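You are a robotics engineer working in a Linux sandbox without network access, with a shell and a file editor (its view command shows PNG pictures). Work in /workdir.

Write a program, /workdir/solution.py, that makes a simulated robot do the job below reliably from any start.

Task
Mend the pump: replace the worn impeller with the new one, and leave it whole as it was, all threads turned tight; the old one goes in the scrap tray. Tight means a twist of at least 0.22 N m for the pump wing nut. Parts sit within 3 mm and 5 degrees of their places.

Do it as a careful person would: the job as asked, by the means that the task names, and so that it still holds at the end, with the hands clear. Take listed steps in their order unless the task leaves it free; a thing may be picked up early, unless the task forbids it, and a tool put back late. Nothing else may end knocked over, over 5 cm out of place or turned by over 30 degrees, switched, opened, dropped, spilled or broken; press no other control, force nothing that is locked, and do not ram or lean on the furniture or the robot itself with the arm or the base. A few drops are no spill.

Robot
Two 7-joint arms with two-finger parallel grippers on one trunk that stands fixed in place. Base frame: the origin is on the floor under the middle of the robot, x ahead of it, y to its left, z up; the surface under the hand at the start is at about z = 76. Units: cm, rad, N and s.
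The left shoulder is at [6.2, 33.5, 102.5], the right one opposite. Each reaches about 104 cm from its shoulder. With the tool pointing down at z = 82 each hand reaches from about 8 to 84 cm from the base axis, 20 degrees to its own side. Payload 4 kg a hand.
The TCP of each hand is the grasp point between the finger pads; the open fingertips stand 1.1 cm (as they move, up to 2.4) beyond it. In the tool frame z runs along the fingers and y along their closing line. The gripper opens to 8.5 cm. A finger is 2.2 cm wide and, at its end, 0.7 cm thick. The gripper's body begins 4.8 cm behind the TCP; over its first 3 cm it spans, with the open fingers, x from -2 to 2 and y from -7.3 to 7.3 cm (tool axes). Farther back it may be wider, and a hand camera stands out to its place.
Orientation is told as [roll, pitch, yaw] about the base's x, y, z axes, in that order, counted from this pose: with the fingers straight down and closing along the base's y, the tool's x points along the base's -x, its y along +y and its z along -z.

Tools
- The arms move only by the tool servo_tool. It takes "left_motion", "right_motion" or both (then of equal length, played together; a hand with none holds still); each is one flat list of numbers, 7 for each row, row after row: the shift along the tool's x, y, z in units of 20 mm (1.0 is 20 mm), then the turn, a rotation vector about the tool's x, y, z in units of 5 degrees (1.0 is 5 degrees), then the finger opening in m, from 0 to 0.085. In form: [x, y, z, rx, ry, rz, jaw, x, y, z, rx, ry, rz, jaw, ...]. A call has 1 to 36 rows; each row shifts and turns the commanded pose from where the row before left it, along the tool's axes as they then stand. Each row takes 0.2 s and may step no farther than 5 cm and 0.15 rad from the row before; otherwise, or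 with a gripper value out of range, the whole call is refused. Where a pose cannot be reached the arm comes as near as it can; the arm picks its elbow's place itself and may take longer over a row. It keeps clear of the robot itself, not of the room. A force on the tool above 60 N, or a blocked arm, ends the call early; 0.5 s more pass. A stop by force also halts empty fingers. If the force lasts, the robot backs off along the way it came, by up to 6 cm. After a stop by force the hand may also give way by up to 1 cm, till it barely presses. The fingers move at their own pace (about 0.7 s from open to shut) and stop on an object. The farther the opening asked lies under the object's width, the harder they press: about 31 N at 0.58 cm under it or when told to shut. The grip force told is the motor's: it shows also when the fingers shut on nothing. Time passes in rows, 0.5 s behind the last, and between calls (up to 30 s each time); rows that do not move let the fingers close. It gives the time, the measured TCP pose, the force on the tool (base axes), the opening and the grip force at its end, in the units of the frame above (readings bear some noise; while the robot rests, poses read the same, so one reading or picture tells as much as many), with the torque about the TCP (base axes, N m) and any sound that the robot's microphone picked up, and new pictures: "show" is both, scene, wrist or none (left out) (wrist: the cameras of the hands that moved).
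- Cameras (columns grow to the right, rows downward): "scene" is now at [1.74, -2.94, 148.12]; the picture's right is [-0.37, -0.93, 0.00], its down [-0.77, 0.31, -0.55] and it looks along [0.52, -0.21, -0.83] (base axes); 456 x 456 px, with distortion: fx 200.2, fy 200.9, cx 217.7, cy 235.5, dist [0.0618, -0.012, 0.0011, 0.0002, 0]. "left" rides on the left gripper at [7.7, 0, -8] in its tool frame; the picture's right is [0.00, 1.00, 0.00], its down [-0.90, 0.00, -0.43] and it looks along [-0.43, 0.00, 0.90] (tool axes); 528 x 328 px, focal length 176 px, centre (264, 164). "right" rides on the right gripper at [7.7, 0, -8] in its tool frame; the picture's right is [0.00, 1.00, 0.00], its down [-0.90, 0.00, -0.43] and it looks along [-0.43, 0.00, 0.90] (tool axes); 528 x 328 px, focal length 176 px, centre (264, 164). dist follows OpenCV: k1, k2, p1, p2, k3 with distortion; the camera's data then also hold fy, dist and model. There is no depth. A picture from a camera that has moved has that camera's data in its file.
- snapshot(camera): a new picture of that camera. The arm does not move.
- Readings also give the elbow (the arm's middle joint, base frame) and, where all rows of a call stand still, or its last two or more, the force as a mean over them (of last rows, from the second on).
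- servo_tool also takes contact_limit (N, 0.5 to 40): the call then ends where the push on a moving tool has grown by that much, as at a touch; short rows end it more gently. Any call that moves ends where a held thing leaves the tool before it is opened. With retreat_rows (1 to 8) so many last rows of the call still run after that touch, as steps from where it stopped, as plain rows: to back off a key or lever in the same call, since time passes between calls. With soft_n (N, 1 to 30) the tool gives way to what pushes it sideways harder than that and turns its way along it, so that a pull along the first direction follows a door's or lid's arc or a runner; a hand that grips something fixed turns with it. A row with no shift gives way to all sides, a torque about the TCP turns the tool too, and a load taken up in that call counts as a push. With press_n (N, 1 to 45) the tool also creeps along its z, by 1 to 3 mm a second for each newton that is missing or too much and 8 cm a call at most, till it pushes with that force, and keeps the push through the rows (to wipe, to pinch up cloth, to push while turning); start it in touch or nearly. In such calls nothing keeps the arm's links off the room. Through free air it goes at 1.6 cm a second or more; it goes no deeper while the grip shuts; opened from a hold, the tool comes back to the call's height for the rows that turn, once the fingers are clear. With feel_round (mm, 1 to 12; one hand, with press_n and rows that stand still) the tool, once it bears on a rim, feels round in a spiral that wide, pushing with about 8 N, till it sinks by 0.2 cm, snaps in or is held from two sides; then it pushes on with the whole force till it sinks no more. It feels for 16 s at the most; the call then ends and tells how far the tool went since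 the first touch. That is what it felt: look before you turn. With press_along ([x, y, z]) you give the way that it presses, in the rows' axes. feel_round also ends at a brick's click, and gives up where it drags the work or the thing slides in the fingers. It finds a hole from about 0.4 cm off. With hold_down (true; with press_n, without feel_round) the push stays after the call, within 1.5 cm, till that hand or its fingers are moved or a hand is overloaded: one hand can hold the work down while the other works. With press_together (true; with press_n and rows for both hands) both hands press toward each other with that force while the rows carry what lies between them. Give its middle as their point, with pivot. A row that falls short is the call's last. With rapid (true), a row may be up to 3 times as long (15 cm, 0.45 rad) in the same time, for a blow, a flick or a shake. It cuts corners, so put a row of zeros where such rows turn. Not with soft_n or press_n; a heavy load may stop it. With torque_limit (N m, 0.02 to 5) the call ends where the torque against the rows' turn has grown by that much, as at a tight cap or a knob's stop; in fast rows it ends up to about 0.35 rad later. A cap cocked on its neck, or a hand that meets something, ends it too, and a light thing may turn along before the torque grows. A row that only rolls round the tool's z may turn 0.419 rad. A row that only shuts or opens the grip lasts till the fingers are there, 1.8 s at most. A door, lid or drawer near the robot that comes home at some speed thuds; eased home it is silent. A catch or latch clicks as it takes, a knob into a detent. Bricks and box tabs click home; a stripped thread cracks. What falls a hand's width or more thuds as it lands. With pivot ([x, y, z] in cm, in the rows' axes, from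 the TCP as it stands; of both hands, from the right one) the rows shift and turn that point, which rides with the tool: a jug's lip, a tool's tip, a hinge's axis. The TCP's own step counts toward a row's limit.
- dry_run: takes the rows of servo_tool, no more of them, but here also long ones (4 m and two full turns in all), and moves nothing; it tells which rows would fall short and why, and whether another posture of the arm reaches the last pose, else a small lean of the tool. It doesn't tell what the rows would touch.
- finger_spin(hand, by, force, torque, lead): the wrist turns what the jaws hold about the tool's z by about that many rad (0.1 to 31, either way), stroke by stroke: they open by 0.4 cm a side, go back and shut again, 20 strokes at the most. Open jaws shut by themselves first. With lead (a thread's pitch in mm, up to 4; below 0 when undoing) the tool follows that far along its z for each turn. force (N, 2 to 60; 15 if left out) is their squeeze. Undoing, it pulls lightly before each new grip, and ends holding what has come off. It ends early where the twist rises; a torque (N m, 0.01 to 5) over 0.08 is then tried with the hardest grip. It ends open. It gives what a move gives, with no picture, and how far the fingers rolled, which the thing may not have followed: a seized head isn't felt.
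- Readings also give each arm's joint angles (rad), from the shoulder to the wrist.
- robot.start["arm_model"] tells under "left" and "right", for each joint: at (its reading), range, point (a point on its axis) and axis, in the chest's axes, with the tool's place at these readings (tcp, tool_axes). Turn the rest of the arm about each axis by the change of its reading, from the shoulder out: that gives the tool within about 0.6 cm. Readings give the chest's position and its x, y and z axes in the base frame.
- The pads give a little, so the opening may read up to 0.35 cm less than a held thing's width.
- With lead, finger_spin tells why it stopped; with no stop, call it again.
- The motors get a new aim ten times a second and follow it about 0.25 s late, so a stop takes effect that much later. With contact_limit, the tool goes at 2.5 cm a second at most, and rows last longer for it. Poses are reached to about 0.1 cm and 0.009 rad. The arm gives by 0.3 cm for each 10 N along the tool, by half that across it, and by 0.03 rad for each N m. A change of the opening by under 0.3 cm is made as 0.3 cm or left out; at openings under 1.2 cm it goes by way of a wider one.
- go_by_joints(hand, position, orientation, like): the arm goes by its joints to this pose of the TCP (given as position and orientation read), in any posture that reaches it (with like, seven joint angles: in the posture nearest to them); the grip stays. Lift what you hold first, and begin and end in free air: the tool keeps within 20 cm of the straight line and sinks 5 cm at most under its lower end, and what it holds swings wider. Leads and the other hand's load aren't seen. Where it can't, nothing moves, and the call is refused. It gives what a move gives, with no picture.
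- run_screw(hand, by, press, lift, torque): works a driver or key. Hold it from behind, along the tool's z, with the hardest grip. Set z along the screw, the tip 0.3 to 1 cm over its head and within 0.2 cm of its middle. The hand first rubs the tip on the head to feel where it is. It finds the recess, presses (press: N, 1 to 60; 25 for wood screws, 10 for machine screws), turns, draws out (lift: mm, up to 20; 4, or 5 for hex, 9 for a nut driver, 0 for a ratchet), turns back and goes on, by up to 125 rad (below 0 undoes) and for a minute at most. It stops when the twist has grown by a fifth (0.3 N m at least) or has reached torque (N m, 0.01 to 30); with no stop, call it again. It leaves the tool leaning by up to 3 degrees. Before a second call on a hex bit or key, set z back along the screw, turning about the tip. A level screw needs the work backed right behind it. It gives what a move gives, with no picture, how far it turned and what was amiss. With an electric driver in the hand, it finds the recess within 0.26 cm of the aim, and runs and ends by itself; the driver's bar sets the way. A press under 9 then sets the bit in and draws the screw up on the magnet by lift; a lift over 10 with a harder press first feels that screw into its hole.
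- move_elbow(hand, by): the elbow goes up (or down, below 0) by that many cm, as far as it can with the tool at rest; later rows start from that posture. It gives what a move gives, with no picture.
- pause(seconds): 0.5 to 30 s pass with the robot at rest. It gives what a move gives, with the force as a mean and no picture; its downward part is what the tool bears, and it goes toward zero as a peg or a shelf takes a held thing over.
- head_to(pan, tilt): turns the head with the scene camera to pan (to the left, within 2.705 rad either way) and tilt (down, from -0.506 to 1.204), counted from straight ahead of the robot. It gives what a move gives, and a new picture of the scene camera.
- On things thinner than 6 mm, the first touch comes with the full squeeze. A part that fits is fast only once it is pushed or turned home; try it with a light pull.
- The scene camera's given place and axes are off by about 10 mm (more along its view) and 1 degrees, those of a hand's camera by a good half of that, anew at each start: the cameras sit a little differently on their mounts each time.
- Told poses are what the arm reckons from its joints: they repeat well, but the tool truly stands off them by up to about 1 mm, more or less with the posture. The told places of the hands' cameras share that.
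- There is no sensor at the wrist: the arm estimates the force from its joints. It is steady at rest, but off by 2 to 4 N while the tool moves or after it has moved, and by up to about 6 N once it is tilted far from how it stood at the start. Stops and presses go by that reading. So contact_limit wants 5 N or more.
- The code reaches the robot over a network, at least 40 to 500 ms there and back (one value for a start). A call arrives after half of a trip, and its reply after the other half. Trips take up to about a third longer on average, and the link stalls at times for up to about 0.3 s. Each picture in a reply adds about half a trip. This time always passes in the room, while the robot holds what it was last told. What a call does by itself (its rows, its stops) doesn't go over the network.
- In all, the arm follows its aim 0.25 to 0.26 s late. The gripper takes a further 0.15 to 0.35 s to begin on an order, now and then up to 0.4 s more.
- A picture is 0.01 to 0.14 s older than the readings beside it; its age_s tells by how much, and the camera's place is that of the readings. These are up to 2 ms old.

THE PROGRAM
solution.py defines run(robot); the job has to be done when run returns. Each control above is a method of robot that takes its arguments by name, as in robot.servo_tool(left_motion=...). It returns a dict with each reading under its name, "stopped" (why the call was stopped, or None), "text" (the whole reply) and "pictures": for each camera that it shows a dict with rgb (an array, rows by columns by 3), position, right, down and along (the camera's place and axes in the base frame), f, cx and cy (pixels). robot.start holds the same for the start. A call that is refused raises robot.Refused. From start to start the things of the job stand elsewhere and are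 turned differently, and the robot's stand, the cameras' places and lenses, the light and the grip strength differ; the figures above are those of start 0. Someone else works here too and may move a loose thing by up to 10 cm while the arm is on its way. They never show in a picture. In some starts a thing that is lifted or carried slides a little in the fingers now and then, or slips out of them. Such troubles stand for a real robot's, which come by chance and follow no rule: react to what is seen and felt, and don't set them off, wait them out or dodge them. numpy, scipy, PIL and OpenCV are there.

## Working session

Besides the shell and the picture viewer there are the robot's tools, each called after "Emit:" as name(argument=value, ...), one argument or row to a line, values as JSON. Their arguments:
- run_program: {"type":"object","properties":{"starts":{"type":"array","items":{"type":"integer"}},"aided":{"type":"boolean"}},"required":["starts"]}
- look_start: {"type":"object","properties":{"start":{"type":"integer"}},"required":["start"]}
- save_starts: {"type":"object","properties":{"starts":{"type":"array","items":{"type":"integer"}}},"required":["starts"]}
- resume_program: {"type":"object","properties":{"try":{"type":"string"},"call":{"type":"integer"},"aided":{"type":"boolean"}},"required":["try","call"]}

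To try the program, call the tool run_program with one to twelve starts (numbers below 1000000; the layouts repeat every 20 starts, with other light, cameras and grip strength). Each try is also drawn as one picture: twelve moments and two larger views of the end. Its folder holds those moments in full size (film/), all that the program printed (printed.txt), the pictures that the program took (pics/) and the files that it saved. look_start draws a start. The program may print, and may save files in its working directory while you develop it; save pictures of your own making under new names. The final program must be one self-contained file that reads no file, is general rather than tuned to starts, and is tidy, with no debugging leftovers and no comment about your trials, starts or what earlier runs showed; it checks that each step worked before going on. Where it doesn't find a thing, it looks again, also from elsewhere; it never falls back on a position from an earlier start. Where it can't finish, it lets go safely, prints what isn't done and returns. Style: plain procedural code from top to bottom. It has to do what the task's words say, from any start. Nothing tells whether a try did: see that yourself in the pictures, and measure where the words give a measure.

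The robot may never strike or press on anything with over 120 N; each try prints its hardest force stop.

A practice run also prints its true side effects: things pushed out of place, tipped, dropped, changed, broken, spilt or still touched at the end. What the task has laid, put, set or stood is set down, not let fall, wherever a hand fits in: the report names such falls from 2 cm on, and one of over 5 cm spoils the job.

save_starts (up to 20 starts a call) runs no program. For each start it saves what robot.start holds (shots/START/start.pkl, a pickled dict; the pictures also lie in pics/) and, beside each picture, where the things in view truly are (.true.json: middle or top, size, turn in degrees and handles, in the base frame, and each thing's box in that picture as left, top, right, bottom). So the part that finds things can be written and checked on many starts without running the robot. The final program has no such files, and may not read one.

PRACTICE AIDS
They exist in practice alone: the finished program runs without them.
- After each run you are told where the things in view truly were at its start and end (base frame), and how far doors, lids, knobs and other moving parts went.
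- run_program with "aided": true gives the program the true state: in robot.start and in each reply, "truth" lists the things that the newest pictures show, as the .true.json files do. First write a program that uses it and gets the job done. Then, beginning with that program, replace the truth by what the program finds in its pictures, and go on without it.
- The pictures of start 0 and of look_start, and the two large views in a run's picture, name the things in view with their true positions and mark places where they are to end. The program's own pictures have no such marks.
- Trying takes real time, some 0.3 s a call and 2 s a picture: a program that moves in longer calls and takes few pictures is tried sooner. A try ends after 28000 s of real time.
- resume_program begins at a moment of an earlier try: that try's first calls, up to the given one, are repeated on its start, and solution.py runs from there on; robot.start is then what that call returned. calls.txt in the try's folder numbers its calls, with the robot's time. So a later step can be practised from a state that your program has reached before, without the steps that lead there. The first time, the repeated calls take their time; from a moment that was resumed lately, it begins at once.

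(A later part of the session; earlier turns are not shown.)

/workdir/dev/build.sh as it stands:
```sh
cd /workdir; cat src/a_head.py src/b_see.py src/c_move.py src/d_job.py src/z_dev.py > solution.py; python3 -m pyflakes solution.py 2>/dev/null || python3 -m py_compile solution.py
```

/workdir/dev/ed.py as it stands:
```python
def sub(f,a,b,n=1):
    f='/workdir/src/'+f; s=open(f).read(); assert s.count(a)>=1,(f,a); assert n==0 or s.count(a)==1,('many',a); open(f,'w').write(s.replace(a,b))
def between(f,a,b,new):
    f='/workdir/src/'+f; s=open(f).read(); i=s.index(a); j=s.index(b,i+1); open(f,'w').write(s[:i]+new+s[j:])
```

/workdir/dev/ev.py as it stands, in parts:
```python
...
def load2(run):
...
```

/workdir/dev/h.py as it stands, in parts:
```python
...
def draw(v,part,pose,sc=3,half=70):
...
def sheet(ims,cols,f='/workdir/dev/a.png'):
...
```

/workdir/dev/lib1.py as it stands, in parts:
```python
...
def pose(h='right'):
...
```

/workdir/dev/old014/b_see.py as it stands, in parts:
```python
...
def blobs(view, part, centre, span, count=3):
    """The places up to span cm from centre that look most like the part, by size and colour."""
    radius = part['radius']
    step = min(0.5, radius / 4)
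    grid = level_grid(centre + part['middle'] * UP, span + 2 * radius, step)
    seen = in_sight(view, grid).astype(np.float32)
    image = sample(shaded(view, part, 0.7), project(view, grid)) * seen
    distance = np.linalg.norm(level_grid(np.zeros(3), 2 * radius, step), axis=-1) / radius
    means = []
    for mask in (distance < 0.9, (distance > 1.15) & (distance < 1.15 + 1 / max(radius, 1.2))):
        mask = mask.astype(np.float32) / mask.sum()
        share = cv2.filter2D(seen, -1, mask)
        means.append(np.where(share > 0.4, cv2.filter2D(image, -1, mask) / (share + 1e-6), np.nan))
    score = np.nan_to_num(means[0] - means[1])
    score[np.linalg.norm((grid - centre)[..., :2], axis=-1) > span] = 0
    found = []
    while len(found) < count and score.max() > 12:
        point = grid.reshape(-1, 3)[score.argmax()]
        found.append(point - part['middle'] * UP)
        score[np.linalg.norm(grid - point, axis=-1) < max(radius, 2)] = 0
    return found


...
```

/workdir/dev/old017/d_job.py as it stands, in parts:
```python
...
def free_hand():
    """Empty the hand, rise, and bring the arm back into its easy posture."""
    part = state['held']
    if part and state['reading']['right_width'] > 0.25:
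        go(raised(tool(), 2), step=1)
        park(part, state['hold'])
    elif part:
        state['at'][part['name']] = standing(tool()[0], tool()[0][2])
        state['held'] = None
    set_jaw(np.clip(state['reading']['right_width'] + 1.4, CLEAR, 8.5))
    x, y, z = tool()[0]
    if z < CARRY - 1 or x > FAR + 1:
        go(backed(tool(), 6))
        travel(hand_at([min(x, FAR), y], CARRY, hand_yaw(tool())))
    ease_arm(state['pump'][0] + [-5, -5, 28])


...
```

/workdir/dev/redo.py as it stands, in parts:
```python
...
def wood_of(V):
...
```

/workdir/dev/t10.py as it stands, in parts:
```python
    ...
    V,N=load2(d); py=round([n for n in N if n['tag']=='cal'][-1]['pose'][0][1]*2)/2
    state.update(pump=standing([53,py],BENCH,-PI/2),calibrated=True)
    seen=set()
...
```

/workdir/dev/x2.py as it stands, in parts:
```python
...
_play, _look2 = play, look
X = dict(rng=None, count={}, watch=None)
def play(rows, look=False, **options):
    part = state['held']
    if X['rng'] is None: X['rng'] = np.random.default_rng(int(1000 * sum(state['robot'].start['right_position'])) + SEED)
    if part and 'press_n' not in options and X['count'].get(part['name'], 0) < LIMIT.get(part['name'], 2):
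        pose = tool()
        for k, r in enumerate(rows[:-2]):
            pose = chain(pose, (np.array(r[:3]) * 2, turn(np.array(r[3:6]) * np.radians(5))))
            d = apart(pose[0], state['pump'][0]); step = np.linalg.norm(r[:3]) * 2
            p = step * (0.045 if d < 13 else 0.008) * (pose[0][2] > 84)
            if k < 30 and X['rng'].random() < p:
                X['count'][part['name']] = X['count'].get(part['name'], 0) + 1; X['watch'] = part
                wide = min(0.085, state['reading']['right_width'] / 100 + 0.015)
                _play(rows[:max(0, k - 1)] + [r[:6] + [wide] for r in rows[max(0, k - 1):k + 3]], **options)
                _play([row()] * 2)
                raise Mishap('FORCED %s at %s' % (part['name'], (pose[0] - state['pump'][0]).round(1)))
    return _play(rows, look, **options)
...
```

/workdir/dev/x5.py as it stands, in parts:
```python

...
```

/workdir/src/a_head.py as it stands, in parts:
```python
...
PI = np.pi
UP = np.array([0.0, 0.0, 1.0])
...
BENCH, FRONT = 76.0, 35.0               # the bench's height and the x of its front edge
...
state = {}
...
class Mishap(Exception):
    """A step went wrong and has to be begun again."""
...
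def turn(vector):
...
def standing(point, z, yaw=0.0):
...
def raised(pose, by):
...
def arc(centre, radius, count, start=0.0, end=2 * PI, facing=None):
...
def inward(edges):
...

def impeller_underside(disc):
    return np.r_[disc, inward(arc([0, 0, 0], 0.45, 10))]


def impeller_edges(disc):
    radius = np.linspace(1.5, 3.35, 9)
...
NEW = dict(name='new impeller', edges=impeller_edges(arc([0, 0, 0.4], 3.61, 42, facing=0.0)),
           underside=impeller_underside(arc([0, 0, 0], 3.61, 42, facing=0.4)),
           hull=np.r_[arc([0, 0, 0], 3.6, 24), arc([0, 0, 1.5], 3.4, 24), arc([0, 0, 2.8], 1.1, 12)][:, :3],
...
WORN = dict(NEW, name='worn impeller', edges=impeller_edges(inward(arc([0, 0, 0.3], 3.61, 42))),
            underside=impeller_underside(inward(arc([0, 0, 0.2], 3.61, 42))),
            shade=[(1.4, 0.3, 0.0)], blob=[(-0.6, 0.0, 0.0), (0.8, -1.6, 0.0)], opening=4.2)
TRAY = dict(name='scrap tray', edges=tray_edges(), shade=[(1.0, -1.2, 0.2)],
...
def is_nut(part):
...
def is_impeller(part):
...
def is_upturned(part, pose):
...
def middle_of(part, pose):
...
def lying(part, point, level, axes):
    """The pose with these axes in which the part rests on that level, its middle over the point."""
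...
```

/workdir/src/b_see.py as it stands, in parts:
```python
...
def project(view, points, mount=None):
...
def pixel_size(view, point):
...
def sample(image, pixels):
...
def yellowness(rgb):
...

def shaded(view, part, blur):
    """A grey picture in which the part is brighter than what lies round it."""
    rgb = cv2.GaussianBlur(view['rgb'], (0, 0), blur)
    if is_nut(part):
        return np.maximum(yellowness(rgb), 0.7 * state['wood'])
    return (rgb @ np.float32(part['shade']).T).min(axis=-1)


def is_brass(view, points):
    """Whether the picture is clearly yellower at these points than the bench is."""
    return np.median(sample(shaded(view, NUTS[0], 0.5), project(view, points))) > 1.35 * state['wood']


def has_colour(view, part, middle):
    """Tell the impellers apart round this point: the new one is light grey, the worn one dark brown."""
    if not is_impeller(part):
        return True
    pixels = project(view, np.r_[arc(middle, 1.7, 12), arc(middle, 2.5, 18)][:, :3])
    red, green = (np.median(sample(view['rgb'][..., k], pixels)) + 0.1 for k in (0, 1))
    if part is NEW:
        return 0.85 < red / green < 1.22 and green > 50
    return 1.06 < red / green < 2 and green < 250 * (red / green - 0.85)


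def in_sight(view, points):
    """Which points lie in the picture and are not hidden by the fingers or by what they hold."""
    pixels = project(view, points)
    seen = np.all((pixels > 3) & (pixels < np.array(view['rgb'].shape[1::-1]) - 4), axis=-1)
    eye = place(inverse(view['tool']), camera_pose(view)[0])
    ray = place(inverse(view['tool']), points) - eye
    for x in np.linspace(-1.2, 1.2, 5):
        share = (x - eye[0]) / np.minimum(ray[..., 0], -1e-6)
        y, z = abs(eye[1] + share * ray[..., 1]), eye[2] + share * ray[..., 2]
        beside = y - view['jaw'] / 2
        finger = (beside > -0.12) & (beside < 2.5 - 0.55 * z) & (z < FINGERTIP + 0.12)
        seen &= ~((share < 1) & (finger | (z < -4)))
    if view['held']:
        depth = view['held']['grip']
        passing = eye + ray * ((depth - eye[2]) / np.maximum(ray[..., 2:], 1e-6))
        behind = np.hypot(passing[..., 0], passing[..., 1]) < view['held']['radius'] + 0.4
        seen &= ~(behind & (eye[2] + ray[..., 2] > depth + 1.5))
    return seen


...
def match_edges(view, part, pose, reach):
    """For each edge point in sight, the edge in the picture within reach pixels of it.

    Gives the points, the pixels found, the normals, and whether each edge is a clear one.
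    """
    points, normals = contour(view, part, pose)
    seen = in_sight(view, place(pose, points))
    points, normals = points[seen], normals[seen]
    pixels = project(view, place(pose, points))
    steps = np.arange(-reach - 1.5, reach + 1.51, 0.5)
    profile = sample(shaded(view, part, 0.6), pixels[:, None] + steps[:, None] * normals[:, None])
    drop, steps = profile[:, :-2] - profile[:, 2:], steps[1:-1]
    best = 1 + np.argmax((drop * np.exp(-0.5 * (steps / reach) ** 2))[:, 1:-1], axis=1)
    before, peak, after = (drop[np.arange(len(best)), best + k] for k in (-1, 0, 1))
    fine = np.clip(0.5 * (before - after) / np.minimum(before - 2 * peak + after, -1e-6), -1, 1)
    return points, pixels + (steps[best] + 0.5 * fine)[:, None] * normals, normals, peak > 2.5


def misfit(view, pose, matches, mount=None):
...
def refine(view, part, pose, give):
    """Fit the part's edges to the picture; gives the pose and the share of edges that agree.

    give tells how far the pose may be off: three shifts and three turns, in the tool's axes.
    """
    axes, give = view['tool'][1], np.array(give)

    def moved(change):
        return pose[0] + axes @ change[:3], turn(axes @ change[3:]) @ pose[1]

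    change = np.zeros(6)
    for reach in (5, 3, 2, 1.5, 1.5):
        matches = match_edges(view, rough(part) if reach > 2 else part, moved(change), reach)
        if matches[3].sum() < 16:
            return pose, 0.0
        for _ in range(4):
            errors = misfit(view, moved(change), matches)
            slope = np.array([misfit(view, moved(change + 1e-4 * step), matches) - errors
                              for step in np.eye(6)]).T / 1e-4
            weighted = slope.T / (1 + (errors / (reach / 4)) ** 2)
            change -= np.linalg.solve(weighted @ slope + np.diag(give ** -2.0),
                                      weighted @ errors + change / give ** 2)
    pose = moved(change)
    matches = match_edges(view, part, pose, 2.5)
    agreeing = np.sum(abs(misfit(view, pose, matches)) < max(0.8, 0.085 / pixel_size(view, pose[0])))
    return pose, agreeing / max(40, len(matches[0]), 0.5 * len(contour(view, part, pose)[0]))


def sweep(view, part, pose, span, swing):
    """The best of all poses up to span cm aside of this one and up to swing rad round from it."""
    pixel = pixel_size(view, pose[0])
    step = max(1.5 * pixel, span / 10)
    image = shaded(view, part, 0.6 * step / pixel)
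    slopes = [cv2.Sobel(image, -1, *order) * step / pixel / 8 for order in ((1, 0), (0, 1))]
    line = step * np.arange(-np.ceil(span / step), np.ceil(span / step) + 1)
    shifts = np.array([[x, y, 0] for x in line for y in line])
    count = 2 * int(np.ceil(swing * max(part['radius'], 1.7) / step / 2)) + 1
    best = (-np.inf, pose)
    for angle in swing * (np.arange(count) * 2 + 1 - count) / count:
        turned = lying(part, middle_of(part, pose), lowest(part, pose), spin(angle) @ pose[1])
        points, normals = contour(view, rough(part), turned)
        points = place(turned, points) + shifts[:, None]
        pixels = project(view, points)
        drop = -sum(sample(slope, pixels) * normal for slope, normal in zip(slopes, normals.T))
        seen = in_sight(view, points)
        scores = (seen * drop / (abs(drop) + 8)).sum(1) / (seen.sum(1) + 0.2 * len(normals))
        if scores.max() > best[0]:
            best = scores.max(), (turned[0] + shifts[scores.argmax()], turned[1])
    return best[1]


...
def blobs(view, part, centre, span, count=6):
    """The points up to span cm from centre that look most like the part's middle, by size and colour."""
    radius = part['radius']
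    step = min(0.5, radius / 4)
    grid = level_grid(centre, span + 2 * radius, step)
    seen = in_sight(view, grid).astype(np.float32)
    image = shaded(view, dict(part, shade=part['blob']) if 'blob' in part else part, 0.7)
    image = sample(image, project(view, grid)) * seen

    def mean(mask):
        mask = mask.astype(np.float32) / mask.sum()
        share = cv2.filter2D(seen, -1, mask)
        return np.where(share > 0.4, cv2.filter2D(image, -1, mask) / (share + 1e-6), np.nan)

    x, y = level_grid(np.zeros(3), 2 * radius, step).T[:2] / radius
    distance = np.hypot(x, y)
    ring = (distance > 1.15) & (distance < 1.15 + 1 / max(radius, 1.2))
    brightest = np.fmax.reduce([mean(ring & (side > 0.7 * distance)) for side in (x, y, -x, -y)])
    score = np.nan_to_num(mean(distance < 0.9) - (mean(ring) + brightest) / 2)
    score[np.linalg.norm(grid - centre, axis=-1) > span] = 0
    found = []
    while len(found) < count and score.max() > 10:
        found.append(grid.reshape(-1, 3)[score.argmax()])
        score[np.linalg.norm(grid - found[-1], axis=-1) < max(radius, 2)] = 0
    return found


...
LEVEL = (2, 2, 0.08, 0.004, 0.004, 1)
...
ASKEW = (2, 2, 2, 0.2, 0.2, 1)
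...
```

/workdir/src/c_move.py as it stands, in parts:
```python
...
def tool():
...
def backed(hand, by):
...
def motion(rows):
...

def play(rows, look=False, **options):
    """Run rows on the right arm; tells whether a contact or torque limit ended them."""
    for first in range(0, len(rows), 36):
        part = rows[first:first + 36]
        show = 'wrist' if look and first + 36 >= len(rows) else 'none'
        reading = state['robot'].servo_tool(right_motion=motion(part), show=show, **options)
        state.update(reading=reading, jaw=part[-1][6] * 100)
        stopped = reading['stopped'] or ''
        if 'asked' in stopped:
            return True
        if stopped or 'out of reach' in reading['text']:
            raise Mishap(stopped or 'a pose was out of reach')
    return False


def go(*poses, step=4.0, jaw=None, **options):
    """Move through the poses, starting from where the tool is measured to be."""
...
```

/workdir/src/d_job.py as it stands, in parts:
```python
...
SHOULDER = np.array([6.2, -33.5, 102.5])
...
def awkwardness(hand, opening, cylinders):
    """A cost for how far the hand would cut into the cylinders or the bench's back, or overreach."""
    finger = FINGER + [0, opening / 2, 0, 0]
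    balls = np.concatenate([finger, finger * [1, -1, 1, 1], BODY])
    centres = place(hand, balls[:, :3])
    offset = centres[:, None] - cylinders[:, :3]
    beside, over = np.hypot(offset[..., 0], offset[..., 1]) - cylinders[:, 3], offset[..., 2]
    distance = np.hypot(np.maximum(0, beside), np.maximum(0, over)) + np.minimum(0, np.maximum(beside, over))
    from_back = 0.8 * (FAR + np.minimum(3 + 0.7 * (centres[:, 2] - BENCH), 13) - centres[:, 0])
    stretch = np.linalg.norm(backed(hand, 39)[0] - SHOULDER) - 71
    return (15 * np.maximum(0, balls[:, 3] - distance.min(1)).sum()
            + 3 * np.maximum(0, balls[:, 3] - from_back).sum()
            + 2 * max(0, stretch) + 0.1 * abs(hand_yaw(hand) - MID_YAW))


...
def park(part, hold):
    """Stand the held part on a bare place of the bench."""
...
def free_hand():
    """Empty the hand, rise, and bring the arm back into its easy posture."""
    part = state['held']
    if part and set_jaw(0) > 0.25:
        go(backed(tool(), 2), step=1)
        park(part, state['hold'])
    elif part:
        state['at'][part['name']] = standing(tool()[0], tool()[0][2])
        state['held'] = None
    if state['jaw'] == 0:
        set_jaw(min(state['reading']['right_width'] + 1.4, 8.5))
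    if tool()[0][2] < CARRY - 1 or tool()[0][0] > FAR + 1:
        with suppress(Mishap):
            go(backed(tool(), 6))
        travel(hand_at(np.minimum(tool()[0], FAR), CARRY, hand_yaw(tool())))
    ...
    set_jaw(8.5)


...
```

View /workdir/dev/a.png

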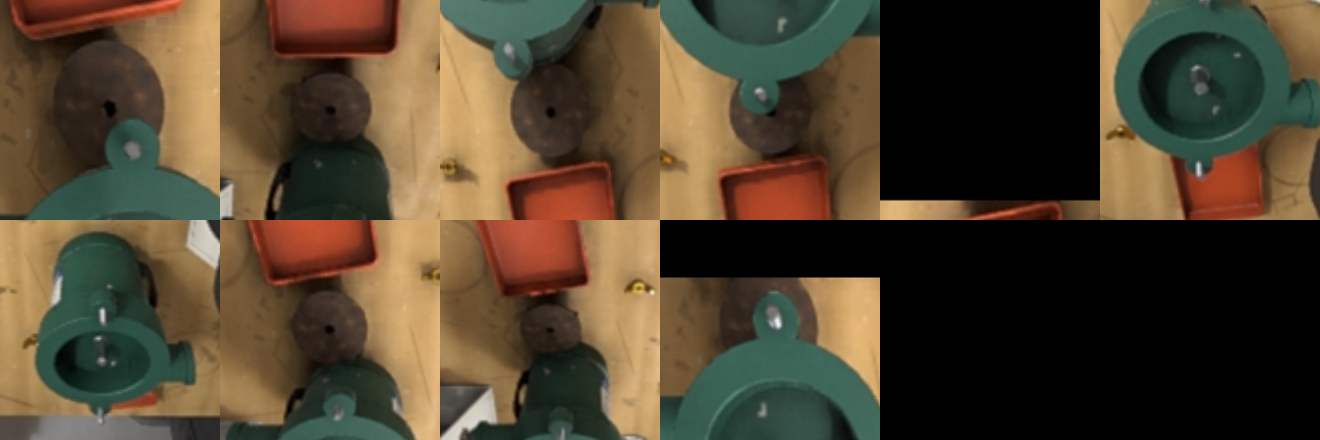

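```bash
cd /workdir; cat > dev/t9.py <<'EOF'
exec(open('dev/redo.py').read().split("if __name__=='__main__':")[0])
V,N=load2('030_start1'); state.update(mount=N[-1]['mount'],calibrated=True,pump=standing([53,-17.5],BENCH,-PI/2))
c=np.array([54.8,-26.4,76.8]); part=WORN
for k in (243,244,245,246,249,250):
    v=V[k]
    bl=blobs(v,part,np.array([55.8,-36.4,76.8]),18)
    g=lying(part,c,BENCH,turn([PI,0,0])); r=[refine(v,part,sweep(v,part,g,1.5,0.1),give)[1] for give in (LEVEL,ASKEW)]
    px=project(v,np.r_[arc(c+[0,0,2],1.7,12),arc(c+[0,0,2],2.5,18)][:,:3])
    print(k,[(b-c)[:2].round(1).tolist()+[has_colour(v,part,b)] for b in bl],np.round(r,2),np.median([sample(v['rgb'][...,j],px) for j in range(3)],axis=1))
EOF
python3 dev/t9.py
```

```text
243 [[0.8, -26.2, np.True_], [-9.2, -24.7, np.True_], [5.8, -25.2, np.True_], [-3.2, -25.7, np.True_], [9.8, -24.7, np.True_], [-3.2, -8.2, np.False_]] [0.38 0.35] [51.   39.34 29.38]
244 [[0.8, 2.3, np.True_], [9.8, -25.2, np.True_], [-0.2, -25.7, np.False_], [-2.7, -8.7, np.False_], [5.8, -25.2, np.True_], [-2.2, -14.7, np.False_]] [0.62 0.62] [57.38 44.99 33.52]
245 [[2.8, -1.2, np.True_], [-6.2, -25.2, np.True_], [-2.2, -14.7, np.False_], [-3.2, -9.2, np.False_], [9.3, -25.7, np.False_], [-9.7, -4.2, np.False_]] [0.56 0.62] [55.35 50.73 40.71]
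246 [[-10.2, -3.7, np.False_], [-1.2, -4.7, np.False_], [7.3, -6.2, np.True_], [5.3, -26.2, np.True_], [-3.2, -8.7, np.False_], [-4.2, -26.2, np.True_]] [0. 0.] [43.39 28.12 15.15]
249 [[1.8, 2.8, np.True_], [-3.2, 7.3, np.False_], [3.8, 7.3, np.False_], [5.8, -16.7, np.False_], [-10.2, -4.7, np.False_]] [0.37 0.35] [57.79 43.94 32.95]
250 [[5.3, -17.2, np.False_], [5.8, -26.2, np.True_], [0.8, -17.7, np.True_], [0.3, 4.8, np.True_]] [0.33 0.33] [53.4  40.98 32.03]
```

```bash
cd /workdir; cat > dev/t11.py <<'EOF'
exec(open('dev/redo.py').read().split("if __name__=='__main__':")[0])
def rustiness(rgb):
    red, green = rgb[..., 0], rgb[..., 1]
    signs = [2 * (state['wood'] - 8 - yellowness(rgb)), 200 * (red - 1.05 * green) / (green + 7), 200 * (1.8 * green - red) / (green + 7), 95 - green]
    return np.clip(np.min(signs, axis=0), -25, 25)
for d in sorted(glob.glob('runs/030_*')+glob.glob('runs/029_*')):
    V,N=load2(d.split('/')[-1]); w=wood_of(V); out=[]
    for n in N:
        if n['part']=='worn impeller' and n['quality']>0.5 and n['tag']=='spot':
            v=V[n['shot']]; state['mount']=n['mount']; px=project(v,np.r_[arc(middle_of(WORN,n['pose']),1.7,12),arc(middle_of(WORN,n['pose']),2.5,18)][:,:3])
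            y=np.median(sample(yellowness(cv2.GaussianBlur(v['rgb'],(0,0),.7)),px))
            if has_colour(v,WORN,middle_of(WORN,n['pose'])): out.append(y)
    print(d[5:],round(w),np.percentile(out,[0,50,100]).round(),end=' | ')
V,N=load2('030_start1'); state['wood']=wood_of(V); ims=[]
for k in (243,244,245,249,250,25):
    v=V[k]; state['mount']=v['mount']; c=project(v,np.array([54.8,-26.4,78.8])) if k>100 else np.array([264,164]); M=np.array([[1.3,0,1.3*(70-c[0])],[0,1.3,1.3*(70-c[1])]])
    im=cv2.warpAffine(v['rgb'],M,(180,180)).clip(0,255).astype(np.uint8)[...,::-1]
    r=cv2.warpAffine(rustiness(cv2.GaussianBlur(v['rgb'],(0,0),.7)).astype(np.float32)*5+125,M,(180,180)).astype(np.uint8)
    ims.append(np.vstack([im,np.dstack([r]*3)]))
sheet(ims,6)
EOF
python3 dev/t11.py
```

```text
029_start0 39 [15. 15. 17.] | 029_start1 41 [17. 18. 18.] | 029_start11 39 [18. 18. 19.] | 029_start14 49 [25. 25. 26.] | 029_start16 38 [14. 17. 18.] | 029_start17 37 [13. 14. 15.] | 029_start19 46 [24. 25. 25.] | 029_start3 45 [22. 23. 24.] | 029_start5 41 [16. 19. 19.] | 029_start8 40 [17. 17. 17.] | 030_start1 41 [16. 18. 20.] | 030_start11 40 [15. 18. 22.] | 030_start14 49 [24. 26. 27.] | 030_start8 40 [16. 17. 20.] | 
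```

View /workdir/dev/a.png

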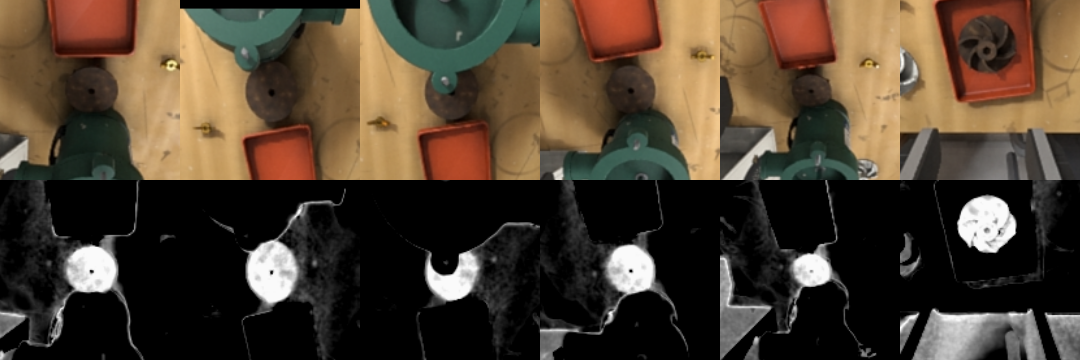

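```bash
cd /workdir; python3 - <<'EOF'
exec(open('/workdir/dev/ed.py').read())
f='a_head.py'
sub(f,'''def impeller_underside(disc):
    return np.r_[disc, inward(arc([0, 0, 0], 0.45, 10))]


''','')
sub(f,"underside=impeller_underside(arc([0, 0, 0], 3.61, 42, facing=0.4)),","underside=np.r_[arc([0, 0, 0], 3.61, 42, facing=0.4), inward(arc([0, 0, 0], 0.45, 10))],")
sub(f,'''            underside=impeller_underside(inward(arc([0, 0, 0.2], 3.61, 42))),
            shade=[(1.4, 0.3, 0.0)], blob=[(-0.6, 0.0, 0.0), (0.8, -1.6, 0.0)], opening=4.2)''','''            shade=[(1.4, 0.3, 0.0)], opening=4.2)''')
f='b_see.py'
between(f,'def shaded(','def is_brass','''def rustiness(rgb):
    """Above zero for a dark brown that is less yellow than the bench, even where that is in shadow."""
    red, green = rgb[..., 0], rgb[..., 1]
    signs = [2 * (state['wood'] - 11 - yellowness(rgb)), 95 - green,
             200 * (red - 1.08 * green) / (green + 7), 200 * (1.8 * green - red) / (green + 7)]
    return np.clip(np.min(signs, axis=0), -25, 25)


def shaded(view, part, blur, plain=True):
    """A grey picture in which the part is brighter than what lies round it; unless plain, with its relief."""
    rgb = cv2.GaussianBlur(view['rgb'], (0, 0), blur)
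    if is_nut(part):
        return np.maximum(yellowness(rgb), 0.7 * state['wood'])
    if part is WORN and plain:
        return rustiness(rgb)
    return (rgb @ np.float32(part['shade']).T).min(axis=-1)


''')
between(f,'def has_colour','def in_sight','''def has_colour(view, part, middle):
    """Tell the impellers apart round this point: the new one is light grey, the worn one dark brown."""
    if not is_impeller(part):
        return True
    pixels = project(view, np.r_[arc(middle, 1.7, 12), arc(middle, 2.5, 18)][:, :3])
    rgb = np.median([sample(view['rgb'][..., k], pixels) for k in range(3)], axis=1)
    if part is WORN:
        return rustiness(rgb) > 0
    return rgb[1] > 50 and 0.85 < rgb[0] / rgb[1] < 1.22 and rustiness(rgb) < 5


''')
sub(f,"profile = sample(shaded(view, part, 0.6), pixels","image = shaded(view, part, 0.6, is_upturned(part, pose))\n    profile = sample(image, pixels")
sub(f,"image = shaded(view, part, 0.6 * step / pixel)","image = shaded(view, part, 0.6 * step / pixel, is_upturned(part, pose))")
sub(f,'''    image = shaded(view, dict(part, shade=part['blob']) if 'blob' in part else part, 0.7)
    image = sample(image, project(view, grid)) * seen
''','''    image = sample(shaded(view, part, 0.7), project(view, grid)) * seen
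''')
f='c_move.py'
between(f,'def play(','def go(','''def play(rows, look=False, **options):
    """Run rows on the right arm; tells whether a limit, or in a wary move the arm's reach, ended them."""
    for first in range(0, len(rows), 36):
        part = rows[first:first + 36]
        show = 'wrist' if look and first + 36 >= len(rows) else 'none'
        reading = state['robot'].servo_tool(right_motion=motion(part), show=show, **options)
        state.update(reading=reading, jaw=part[-1][6] * 100)
        stopped, short = reading['stopped'] or '', 'out of reach' in reading['text']
        if 'asked' in stopped or (short and not stopped and 'contact_limit' in options):
            return True
        if stopped or short:
            raise Mishap(stopped or 'a pose was out of reach')
    return False


''')
f='d_job.py'
sub(f,'''    stretch = np.linalg.norm(backed(hand, 39)[0] - SHOULDER) - 71
''','''    stretch = np.linalg.norm(backed(hand, 39)[0] - SHOULDER) - 71
    cramp = 22 - backed(hand, 31)[0][0]
''')
sub(f,"+ 2 * max(0, stretch) + 0.1","+ 2 * max(0, stretch) + max(0, cramp) + 0.1")
sub(f,'''        go(backed(tool(), 2), step=1)
        park(part, state['hold'])''','''        go(raised(tool(), 2), step=1)
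        park(part, state['hold'])''')
EOF
sed -i 's/^LAST=\[\]/LAST=[]/; s/state.update(pump=standing(\[53,py\],BENCH,-PI\/2),calibrated=True)/state.update(pump=standing([53,py],BENCH,-PI\/2),calibrated=True,wood=wood_of(V))/; s/or n\[.shot.\]>70:/or 70<n["shot"]<240:/' dev/t10.py
(python3 dev/t10.py 029_start0 029_start1 029_start3 029_start5 029_start14 030_start8 > dev/o1.txt 2>&1 &) ; python3 dev/t10.py 029_start8 029_start11 029_start16 029_start17 029_start19 030_start1 030_start14; sleep 15; cat dev/o1.txt
```

```text
029_start8 26 worn impeller old 0.00 new 0.62 err 0.04 tilt 22/23 5.2s 
029_start8 27 worn impeller old 0.00 new 0.73 err 0.11 tilt 22/23 3.6s 
029_start8 36 worn impeller old 0.68 new 0.00  1.4s 
029_start8 37 worn impeller old 0.81 new 0.00  0.1s NO TRUTH
029_start16 25 worn impeller old 0.69 new 0.69 err 0.07 tilt 15/16 1.0s 
029_start16 26 worn impeller old 0.55 new 0.52 err 0.13 tilt 12/16 1.8s 
029_start17 38 new impeller old 0.89 new 0.89 err 0.03 tilt 17/19 0.2s 
029_start17 39 new impeller old 0.98 new 0.92 err 0.06 tilt 18/19 0.1s 
029_start19 24 worn impeller old 0.62 new 0.62 err 0.12 tilt 12/12 3.2s 
030_start1 243 worn impeller old 0.00 new 0.52 err 0.14 tilt 179/180 2.6s 
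030_start1 244 worn impeller old 0.00 new 0.57 err 0.13 tilt 179/180 0.6s 
030_start1 249 worn impeller old 0.00 new 0.59 err 0.05 tilt 179/180 0.8s 
030_start14 20 worn impeller old 0.69 new 0.69 err 0.10 tilt 21/21 5.1s 
030_start14 33 new impeller old 0.90 new 0.90  0.2s NO TRUTH
029_start0 47 new impeller old 0.61 new 0.00  0.1s 
029_start0 48 new impeller old 0.57 new 0.00  0.1s 
029_start1 29 worn impeller old 0.73 new 0.00  2.9s 
029_start1 30 worn impeller old 0.77 new 0.00  0.1s 
029_start1 32 worn impeller old 0.71 new 0.00  0.1s NO TRUTH
029_start1 35 worn impeller old 0.00 new 0.47 err 0.10 tilt 170/162 1.6s 
029_start1 43 worn impeller old 0.00 new 0.50 err 0.12 tilt 168/162 1.6s 
029_start1 53 new impeller old 0.87 new 0.87 err 0.35 tilt 0/0 0.1s 
029_start1 64 new impeller old 0.00 new 0.90 err 0.16 tilt 179/180 0.3s 
029_start1 67 new impeller old 0.00 new 0.77 err 0.16 tilt 179/180 1.6s 
029_start1 70 new impeller old 0.00 new 0.66 err 0.20 tilt 179/180 2.5s 
029_start5 9 new impeller old 0.80 new 0.80 err 0.38 tilt 0/0 0.5s 
030_start8 52 worn impeller old 0.68 new 0.67 err 0.40 tilt 0/0 1.8s 
```

```bash
cd /workdir; cat > dev/t9.py <<'EOF'
exec(open('dev/redo.py').read().split("if __name__=='__main__':")[0])
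ims=[];part=WORN
for run,ks,c in (('030_start1',(243,244,249),[54.8,-26.4,76.8]),('029_start11',(25,28,29,30),[56.7,-31.2,76.8])):
    V,N=load2(run); state.update(mount=N[-1]['mount'],calibrated=True,wood=wood_of(V))
    for k in ks:
        v=V[k]; g=lying(part,np.array(c),BENCH,turn([PI,0,0])); pose,q=refine(v,part,sweep(v,part,g,1.5,0.1),LEVEL)
        m=match_edges(v,part,pose,2.5); e=misfit(v,pose,(m[0],m[1],m[2],m[3]|True))
        print(run,k,round(q,2),'clear',m[3].sum(),'disc bias',np.percentile(e[:42],[10,50,90]),'bore',np.percentile(e[42:],[10,50,90]),has_colour(v,part,middle_of(part,pose)),len(blobs(v,part,g[0]-2*UP,3)))
        w=dict(v,rgb=np.dstack([shaded(v,part,0.6)*5+125]*3))
        ims.append(np.vstack([draw(v,part,pose,2.6,32),draw(w,part,pose,2.6,32)]))
sheet(ims,7)
EOF
python3 dev/t9.py
```

```text
030_start1 243 0.65 clear 52 disc bias [-0.66  0.27  1.53] bore [-1.37 -0.88 -0.43] True 1
030_start1 244 0.63 clear 52 disc bias [-0.65 -0.12  1.16] bore [-1.87 -1.39 -0.8 ] True 1
030_start1 249 0.63 clear 52 disc bias [-0.46  0.17  1.44] bore [-1.71 -0.94 -0.47] True 1
029_start11 25 0.25 clear 52 disc bias [-0.24  1.36  1.76] bore [-2.47 -1.19 -0.47] True 1
029_start11 28 0.17 clear 52 disc bias [0.61 1.24 2.48] bore [-2.99 -1.73  0.37] True 1
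029_start11 29 0.29 clear 52 disc bias [0.31 1.18 1.86] bore [-1.91 -0.78  0.45] True 1
029_start11 30 0.25 clear 52 disc bias [0.03 1.13 1.64] bore [-1.9  -1.09 -0.33] True 1
```

View /workdir/dev/a.png

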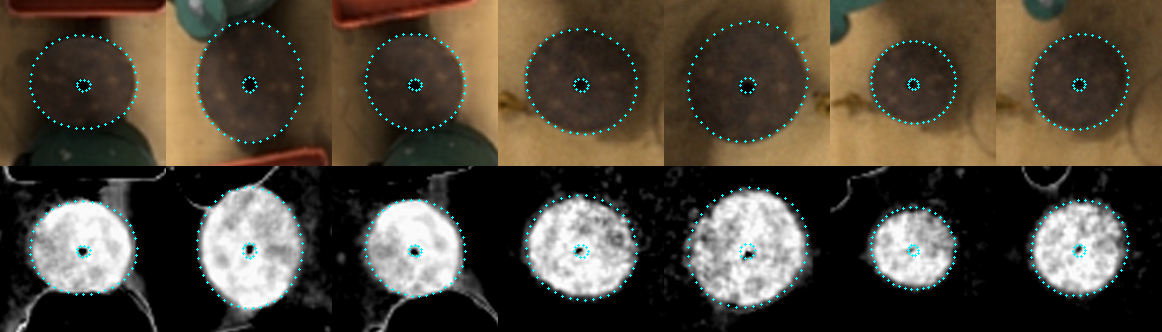

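```bash
cd /workdir; python3 - <<'EOF'
exec(open('/workdir/dev/ed.py').read())
f='b_see.py'
sub(f,'''    agreeing = np.sum(abs(misfit(view, pose, matches)) < max(0.8, 0.085 / pixel_size(view, pose[0])))
''','''    by_colour = part is WORN and is_upturned(part, pose)
    tolerance = 1.9 if by_colour else max(0.8, 0.085 / pixel_size(view, pose[0]))
    agreeing = np.sum(abs(misfit(view, pose, matches)) < tolerance)
''')
EOF
(python3 dev/t10.py 029_start0 029_start1 029_start3 029_start5 029_start14 030_start8 024_start2 024_start4 024_start6| grep worn > dev/o1.txt 2>&1 &) ; python3 dev/t10.py 029_start8 029_start11 029_start16 029_start17 029_start19 030_start1 030_start14 030_start11 022_start11 | grep worn; sleep 15; cat dev/o1.txt
```

```text
029_start8 26 worn impeller old 0.00 new 0.62 err 0.04 tilt 22/23 4.8s 
029_start8 27 worn impeller old 0.00 new 0.73 err 0.11 tilt 22/23 3.3s 
029_start8 29 worn impeller old 0.00 new 0.55 err 3.87 tilt 179/23 1.2s 
029_start8 30 worn impeller old 0.00 new 0.50 err 3.83 tilt 179/23 1.5s 
029_start8 31 worn impeller old 0.00 new 0.45 err 6.24 tilt 169/23 0.6s 
029_start8 34 worn impeller old 0.00 new 0.59 err 7.60 tilt 179/23 0.6s 
029_start8 36 worn impeller old 0.68 new 0.00  1.4s 
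029_start8 37 worn impeller old 0.81 new 0.00  0.1s NO TRUTH
029_start11 28 worn impeller old 0.00 new 0.71 err 0.14 tilt 179/180 0.8s 
029_start11 29 worn impeller old 0.00 new 0.77 err 0.26 tilt 179/180 0.6s 
029_start11 30 worn impeller old 0.00 new 0.81 err 0.22 tilt 179/180 0.2s 
029_start11 32 worn impeller old 0.00 new 0.68 err 0.14 tilt 179/180 1.7s 
029_start11 34 worn impeller old 0.00 new 0.75 err 0.23 tilt 179/180 0.7s 
029_start11 36 worn impeller old 0.00 new 0.84 err 0.26 tilt 179/180 0.2s 
029_start16 25 worn impeller old 0.69 new 0.69 err 0.07 tilt 15/16 0.9s 
029_start16 26 worn impeller old 0.55 new 0.52 err 0.13 tilt 12/16 1.7s 
029_start19 24 worn impeller old 0.62 new 0.62 err 0.12 tilt 12/12 2.9s 
030_start1 243 worn impeller old 0.00 new 0.88 err 0.14 tilt 179/180 0.2s 
030_start1 244 worn impeller old 0.00 new 0.86 err 0.13 tilt 179/180 0.2s 
030_start1 249 worn impeller old 0.00 new 0.88 err 0.05 tilt 179/180 0.2s 
030_start14 20 worn impeller old 0.69 new 0.69 err 0.10 tilt 21/21 4.1s 
029_start1 29 worn impeller old 0.73 new 0.60 err 0.13 tilt 168/163 2.9s 
029_start1 30 worn impeller old 0.77 new 0.00  0.1s 
029_start1 32 worn impeller old 0.71 new 0.00  0.1s NO TRUTH
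029_start1 35 worn impeller old 0.00 new 0.79 err 0.10 tilt 170/162 1.6s 
029_start1 43 worn impeller old 0.00 new 0.75 err 0.17 tilt 179/162 1.6s 
030_start8 52 worn impeller old 0.68 new 0.67 err 0.40 tilt 0/0 1.5s 
```

```bash
cd /workdir; sed -i 's/p = step \* (0.045 if d < 13 else 0.008)/p = step * ODDS(d)/' dev/x2.py; sed -i 's/^X = dict(rng=None/ODDS = lambda d: 0.045 if d < 13 else 0.008\nX = dict(rng=None/' dev/x2.py
cat >> dev/x5.py <<'EOF'
_see_hold = see_hold
def see_hold(part, hold): return hold if part is WORN else _see_hold(part, hold)
ODDS = lambda d: 0.16 if 8 < d < 14 else 0.003
EOF
bash dev/build.sh; cat dev/x2.py dev/x5.py >> solution.py; echo "SEED = 3; CYCLES = 3" >> solution.py
```

```text
(no output)
```

Emit:
run_program(
  starts=[1,14,6,9],
  aided=true,
)

```text
start 1: the program ran to its end; ended at 1682 s after 813 calls; force stops 0; side effects: none; picture: runs/031_start1/film.png
truly, at the start (base frame, cm): new impeller middle [43.1, -39.8, 77.4], turned -123.0 degrees; strainer cover middle [53.0, -17.5, 90.8], turned -90.0 degrees; pump wing nut middle [53.0, -10.7, 90.9], turned -90.0 degrees; pump wing nut middle [53.0, -24.3, 90.9], turned -90.0 degrees; scrap tray top [56.0, -36.6, 76.4], turned -82.0 degrees; spare sump pump middle [54.3, -17.5, 83.4], turned -90.0 degrees; labels drawer middle [75.6, 9.2, 123.9], slid to 0.0 (shut 0.0, open 11.2)
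truly, at the end (base frame, cm): new impeller middle [43.9, -0.1, 77.4], turned -2.0 degrees; strainer cover middle [51.0, 10.4, 77.3], turned -91.0 degrees; pump wing nut middle [50.9, -1.5, 76.9], turned 179.0 degrees; pump wing nut middle [45.8, -28.6, 76.6], turned 134.0 degrees; worn impeller middle [52.9, -17.5, 88.7], turned -89.0 degrees; scrap tray top [56.4, -37.2, 76.4], turned -80.0 degrees; spare sump pump middle [54.3, -17.5, 83.4], turned -89.0 degrees; scrap tray middle [56.4, -37.2, 77.1], turned -80.0 degrees; can press ram middle [78.8, -25.0, 121.1], slid to -0.0 (shut 0.0, open 13.0); oily rag middle [58.0, 43.9, 76.7], its own corners [[45.7, 55.1, 76.5], [45.9, 34.3, 76.3], [69.6, 32.0, 76.3], [70.2, 55.7, 76.5]], 85% lying open; pump leaflet middle [73.6, 6.5, 89.3], turned -91.0 degrees; sunflower drawer middle [75.6, 19.7, 123.9], slid to 0.0 (shut 0.0, open 11.2); plant label middle [74.2, 9.0, 122.8], turned -92.0 degrees
truly, parts that move: labels drawer slides from 0 (shut) to 112 (open) mm: 0 at the start, 0 to 0 on the way, 0 at the end; can press ram slides from 0 (shut) to 130 (open) mm: -0 at the start, -0 to -0 on the way, -0 at the end; boot dryer timer dial turns from 0 (shut) to 120 (open) degrees: 0 at the start, 0 to 0 on the way, 0 at the end; sunflower drawer slides from 0 (shut) to 112 (open) mm: 0 at the start, 0 to 0 on the way, 0 at the end
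12 {'new impeller': 3, 'worn impeller': 2}

start 14: the program ran to its end; ended at 1066 s after 508 calls; force stops 0; side effects: wj pu pump is still touched; wj pu impeller is still touched; picture: runs/031_start14/film.png
truly, at the start (base frame, cm): new impeller middle [45.4, -37.3, 77.4], turned 45.0 degrees; strainer cover middle [53.0, -22.5, 90.8], turned -90.0 degrees; pump wing nut middle [53.0, -15.7, 90.9], turned -90.0 degrees; pump wing nut middle [53.0, -29.3, 90.9], turned -90.0 degrees; scrap tray top [60.4, -45.3, 76.4], turned -83.0 degrees; spare sump pump middle [54.3, -22.5, 83.4], turned -90.0 degrees; labels drawer middle [75.6, 4.3, 123.9], slid to 0.0 (shut 0.0, open 11.2); pump leaflet middle [73.0, 0.1, 89.3], turned -90.0 degrees; can press ram middle [78.8, -30.0, 121.1], slid to -0.0 (shut 0.0, open 13.0); dill drawer middle [75.6, 4.3, 136.3], slid to -0.0 (shut 0.0, open 11.2)
truly, at the end (base frame, cm): new impeller middle [44.2, 19.9, 83.1], turned -123.0 degrees; strainer cover middle [51.0, 5.6, 77.3], turned -90.0 degrees; pump wing nut middle [51.0, -6.4, 76.9], turned 179.0 degrees; pump wing nut middle [49.1, -46.0, 76.9], turned 180.0 degrees; worn impeller middle [60.4, -45.3, 77.8], turned -121.0 degrees; scrap tray top [60.4, -45.3, 76.4], turned -83.0 degrees; oily rag middle [58.0, 38.9, 76.7], its own corners [[45.7, 50.1, 76.5], [45.9, 29.3, 76.3], [69.6, 27.0, 76.3], [70.2, 50.7, 76.5]], 85% lying open; pump leaflet middle [73.0, 0.1, 89.3], turned -90.0 degrees; spare sump pump middle [54.4, -22.5, 83.4], turned -92.0 degrees
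truly, parts that move: labels drawer slides from 0 (shut) to 112 (open) mm: 0 at the start, 0 to 0 on the way, 0 at the end; can press ram slides from 0 (shut) to 130 (open) mm: -0 at the start, -0 to -0 on the way, -0 at the end; dill drawer slides from 0 (shut) to 112 (open) mm: -0 at the start, -0 to -0 on the way, -0 at the end; boot dryer timer dial turns from 0 (shut) to 120 (open) degrees: 0 at the start, 0 to 0 on the way, 0 at the end
a step failed again and again
k()
                                 ~~~~^^
  File "solution.py", line 1477, in look
    v = _look2()
  File "solution.py", line 1436, in look
    v = _look(); r = state['reading']
  File "solution.py", line 690, in look
    play([row()], look=True)
    ~~~~^^^^^^^^^^^^^^^^^^^^
  File "solution.py", line 1475, in play
    return _play(rows, look, **options)
  File "solution.py", line 612, in play
    raise Mishap(stopped or 'a pose was out of reach')
<run_path>.Mishap: stopped in row 1 (right hand): the arm was blocked (forearm on something outside); the commanded pose is now the measured one

start 6: the program ran to its end; ended at 2584 s after 1172 calls; force stops 0; side effects: none; picture: runs/031_start6/film.png
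truly, at the start (base frame, cm): new impeller middle [49.6, -42.3, 77.4], turned -62.0 degrees; strainer cover middle [53.0, -22.5, 90.8], turned -90.0 degrees; pump wing nut middle [53.0, -15.7, 90.9], turned -90.0 degrees; pump wing nut middle [53.0, -29.3, 90.9], turned -90.0 degrees; scrap tray top [68.0, -41.2, 76.4], turned -94.0 degrees; plant label middle [74.2, 4.0, 122.8], turned -92.0 degrees; plant label middle [74.2, 7.0, 122.8], turned -87.0 degrees; spare sump pump middle [54.3, -22.5, 83.4], turned -90.0 degrees; labels drawer middle [75.6, 4.2, 123.9], slid to 0.0 (shut 0.0, open 11.2); sunflower drawer middle [75.6, 14.7, 123.9], slid to 0.0 (shut 0.0, open 11.2); pump leaflet middle [73.6, 1.5, 89.3], turned -90.0 degrees; can press ram middle [78.8, -30.0, 121.1], slid to -0.0 (shut 0.0, open 13.0); dill drawer middle [75.6, 4.2, 136.3], slid to -0.0 (shut 0.0, open 11.2); basil drawer middle [75.6, 14.7, 136.3], slid to -0.0 (shut 0.0, open 11.2)
truly, at the end (base frame, cm): new impeller middle [57.1, -49.0, 77.4], turned 121.0 degrees; strainer cover middle [51.0, 5.5, 77.3], turned -90.0 degrees; pump wing nut middle [50.9, -6.5, 76.9], turned 180.0 degrees; pump wing nut middle [43.7, -35.6, 76.9], turned -178.0 degrees; worn impeller middle [53.0, -22.5, 88.7], turned 90.0 degrees; scrap tray top [69.1, -42.0, 76.4], turned -103.0 degrees; spare sump pump middle [54.3, -22.5, 83.4], turned -90.0 degrees; can press ram middle [78.8, -30.0, 121.1], slid to -0.0 (shut 0.0, open 13.0); scrap tray middle [69.1, -42.0, 77.1], turned -103.0 degrees; oily rag middle [58.0, 38.9, 76.7], its own corners [[45.7, 50.1, 76.5], [45.9, 29.3, 76.3], [69.6, 27.0, 76.3], [70.2, 50.7, 76.5]], 85% lying open; marigold drawer middle [75.6, 25.2, 123.9], slid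 to 0.0 (shut 0.0, open 11.2); pump leaflet middle [73.6, 1.5, 89.3], turned -90.0 degrees; seed tin middle [73.3, 16.0, 123.4], turned -87.0 degrees; plant label middle [74.2, 4.0, 122.8], turned -92.0 degrees
truly, parts that move: labels drawer slides from 0 (shut) to 112 (open) mm: 0 at the start, 0 to 0 on the way, 0 at the end; sunflower drawer slides from 0 (shut) to 112 (open) mm: 0 at the start, 0 to 0 on the way, 0 at the end; can press ram slides from 0 (shut) to 130 (open) mm: -0 at the start, -0 to -0 on the way, -0 at the end; dill drawer slides from 0 (shut) to 112 (open) mm: -0 at the start, -0 to -0 on the way, -0 at the end; basil drawer slides from 0 (shut) to 112 (open) mm: -0 at the start, -0 to -0 on the way, -0 at the end; boot dryer timer dial turns from 0 (shut) to 120 (open) degrees: 0 at the start, 0 to 0 on the way, 0 at the end; marigold drawer slides from 0 (shut) to 112 (open) mm: 0 at the start, 0 to 0 on the way, 0 at the end
12 {'worn impeller': 5, 'new impeller': 6}

start 9: the program ran to its end; ended at 1167 s after 595 calls; force stops 0; side effects: none; picture: runs/031_start9/film.png
truly, at the start (base frame, cm): new impeller middle [37.6, -20.8, 77.4], turned 116.0 degrees; strainer cover middle [53.0, -17.5, 90.8], turned -90.0 degrees; pump wing nut middle [53.0, -10.7, 90.9], turned -90.0 degrees; pump wing nut middle [53.0, -24.3, 90.9], turned -90.0 degrees; scrap tray top [52.8, -38.9, 76.4], turned -115.0 degrees; spare sump pump middle [54.3, -17.5, 83.4], turned -90.0 degrees; labels drawer middle [75.6, 9.2, 123.9], slid to 0.0 (shut 0.0, open 11.2); pump leaflet middle [74.0, 5.8, 89.3], turned -90.0 degrees; zinnia drawer middle [75.6, 9.2, 130.1], slid to 0.0 (shut 0.0, open 11.2); can press ram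 middle [78.8, -25.0, 121.1], slid to -0.0 (shut 0.0, open 13.0); sunflower drawer middle [75.6, 19.7, 123.9], slid to 0.0 (shut 0.0, open 11.2); seed tin middle [73.3, 10.5, 135.8], turned -87.0 degrees; dill drawer middle [75.6, 9.2, 136.3], slid to -0.0 (shut 0.0, open 11.2); seed tin middle [73.3, 21.0, 129.6], turned -88.0 degrees; aster drawer middle [75.6, 19.7, 130.1], slid to -0.0 (shut 0.0, open 11.2); scrap tray middle [52.8, -38.9, 77.1], turned -115.0 degrees
truly, at the end (base frame, cm): new impeller middle [43.5, 0.0, 77.4], turned 59.0 degrees; strainer cover middle [51.0, 10.5, 77.3], turned -90.0 degrees; pump wing nut middle [50.9, -1.5, 76.9], turned 180.0 degrees; pump wing nut middle [44.6, -31.0, 76.9], turned 180.0 degrees; worn impeller middle [52.9, -17.5, 88.7], turned -29.0 degrees; scrap tray top [52.9, -38.8, 76.4], turned -115.0 degrees; spare sump pump middle [54.2, -17.5, 83.4], turned -89.0 degrees; scrap tray middle [52.9, -38.8, 77.1], turned -115.0 degrees; pump leaflet middle [74.0, 5.8, 89.3], turned -90.0 degrees; can press ram middle [78.8, -25.0, 121.1], slid to -0.0 (shut 0.0, open 13.0); oily rag middle [58.0, 43.9, 76.7], its own corners [[45.7, 55.1, 76.5], [45.9, 34.3, 76.3], [69.6, 32.0, 76.3], [70.2, 55.7, 76.5]], 85% lying open; seed tin middle [73.3, 21.0, 123.4], turned -87.0 degrees; plant label middle [74.2, 9.0, 122.8], turned -92.0 degrees; labels drawer middle [75.6, 9.2, 123.9], slid to 0.0 (shut 0.0, open 11.2); seed tin middle [73.3, 21.0, 129.6], turned -88.0 degrees; plant label middle [74.2, 12.0, 122.8], turned -87.0 degrees
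truly, parts that move: labels drawer slides from 0 (shut) to 112 (open) mm: 0 at the start, 0 to 0 on the way, 0 at the end; zinnia drawer slides from 0 (shut) to 112 (open) mm: 0 at the start, 0 to 0 on the way, 0 at the end; can press ram slides from 0 (shut) to 130 (open) mm: -0 at the start, -0 to -0 on the way, -0 at the end; sunflower drawer slides from 0 (shut) to 112 (open) mm: 0 at the start, 0 to 0 on the way, 0 at the end; dill drawer slides from 0 (shut) to 112 (open) mm: -0 at the start, -0 to -0 on the way, -0 at the end; aster drawer slides from 0 (shut) to 112 (open) mm: -0 at the start, -0 to -0 on the way, -0 at the end; boot dryer timer dial turns from 0 (shut) to 120 (open) degrees: 0 at the start, 0 to 0 on the way, 0 at the end
a step failed again and again
3 {'new impeller': 1, 'worn impeller': 1}
```

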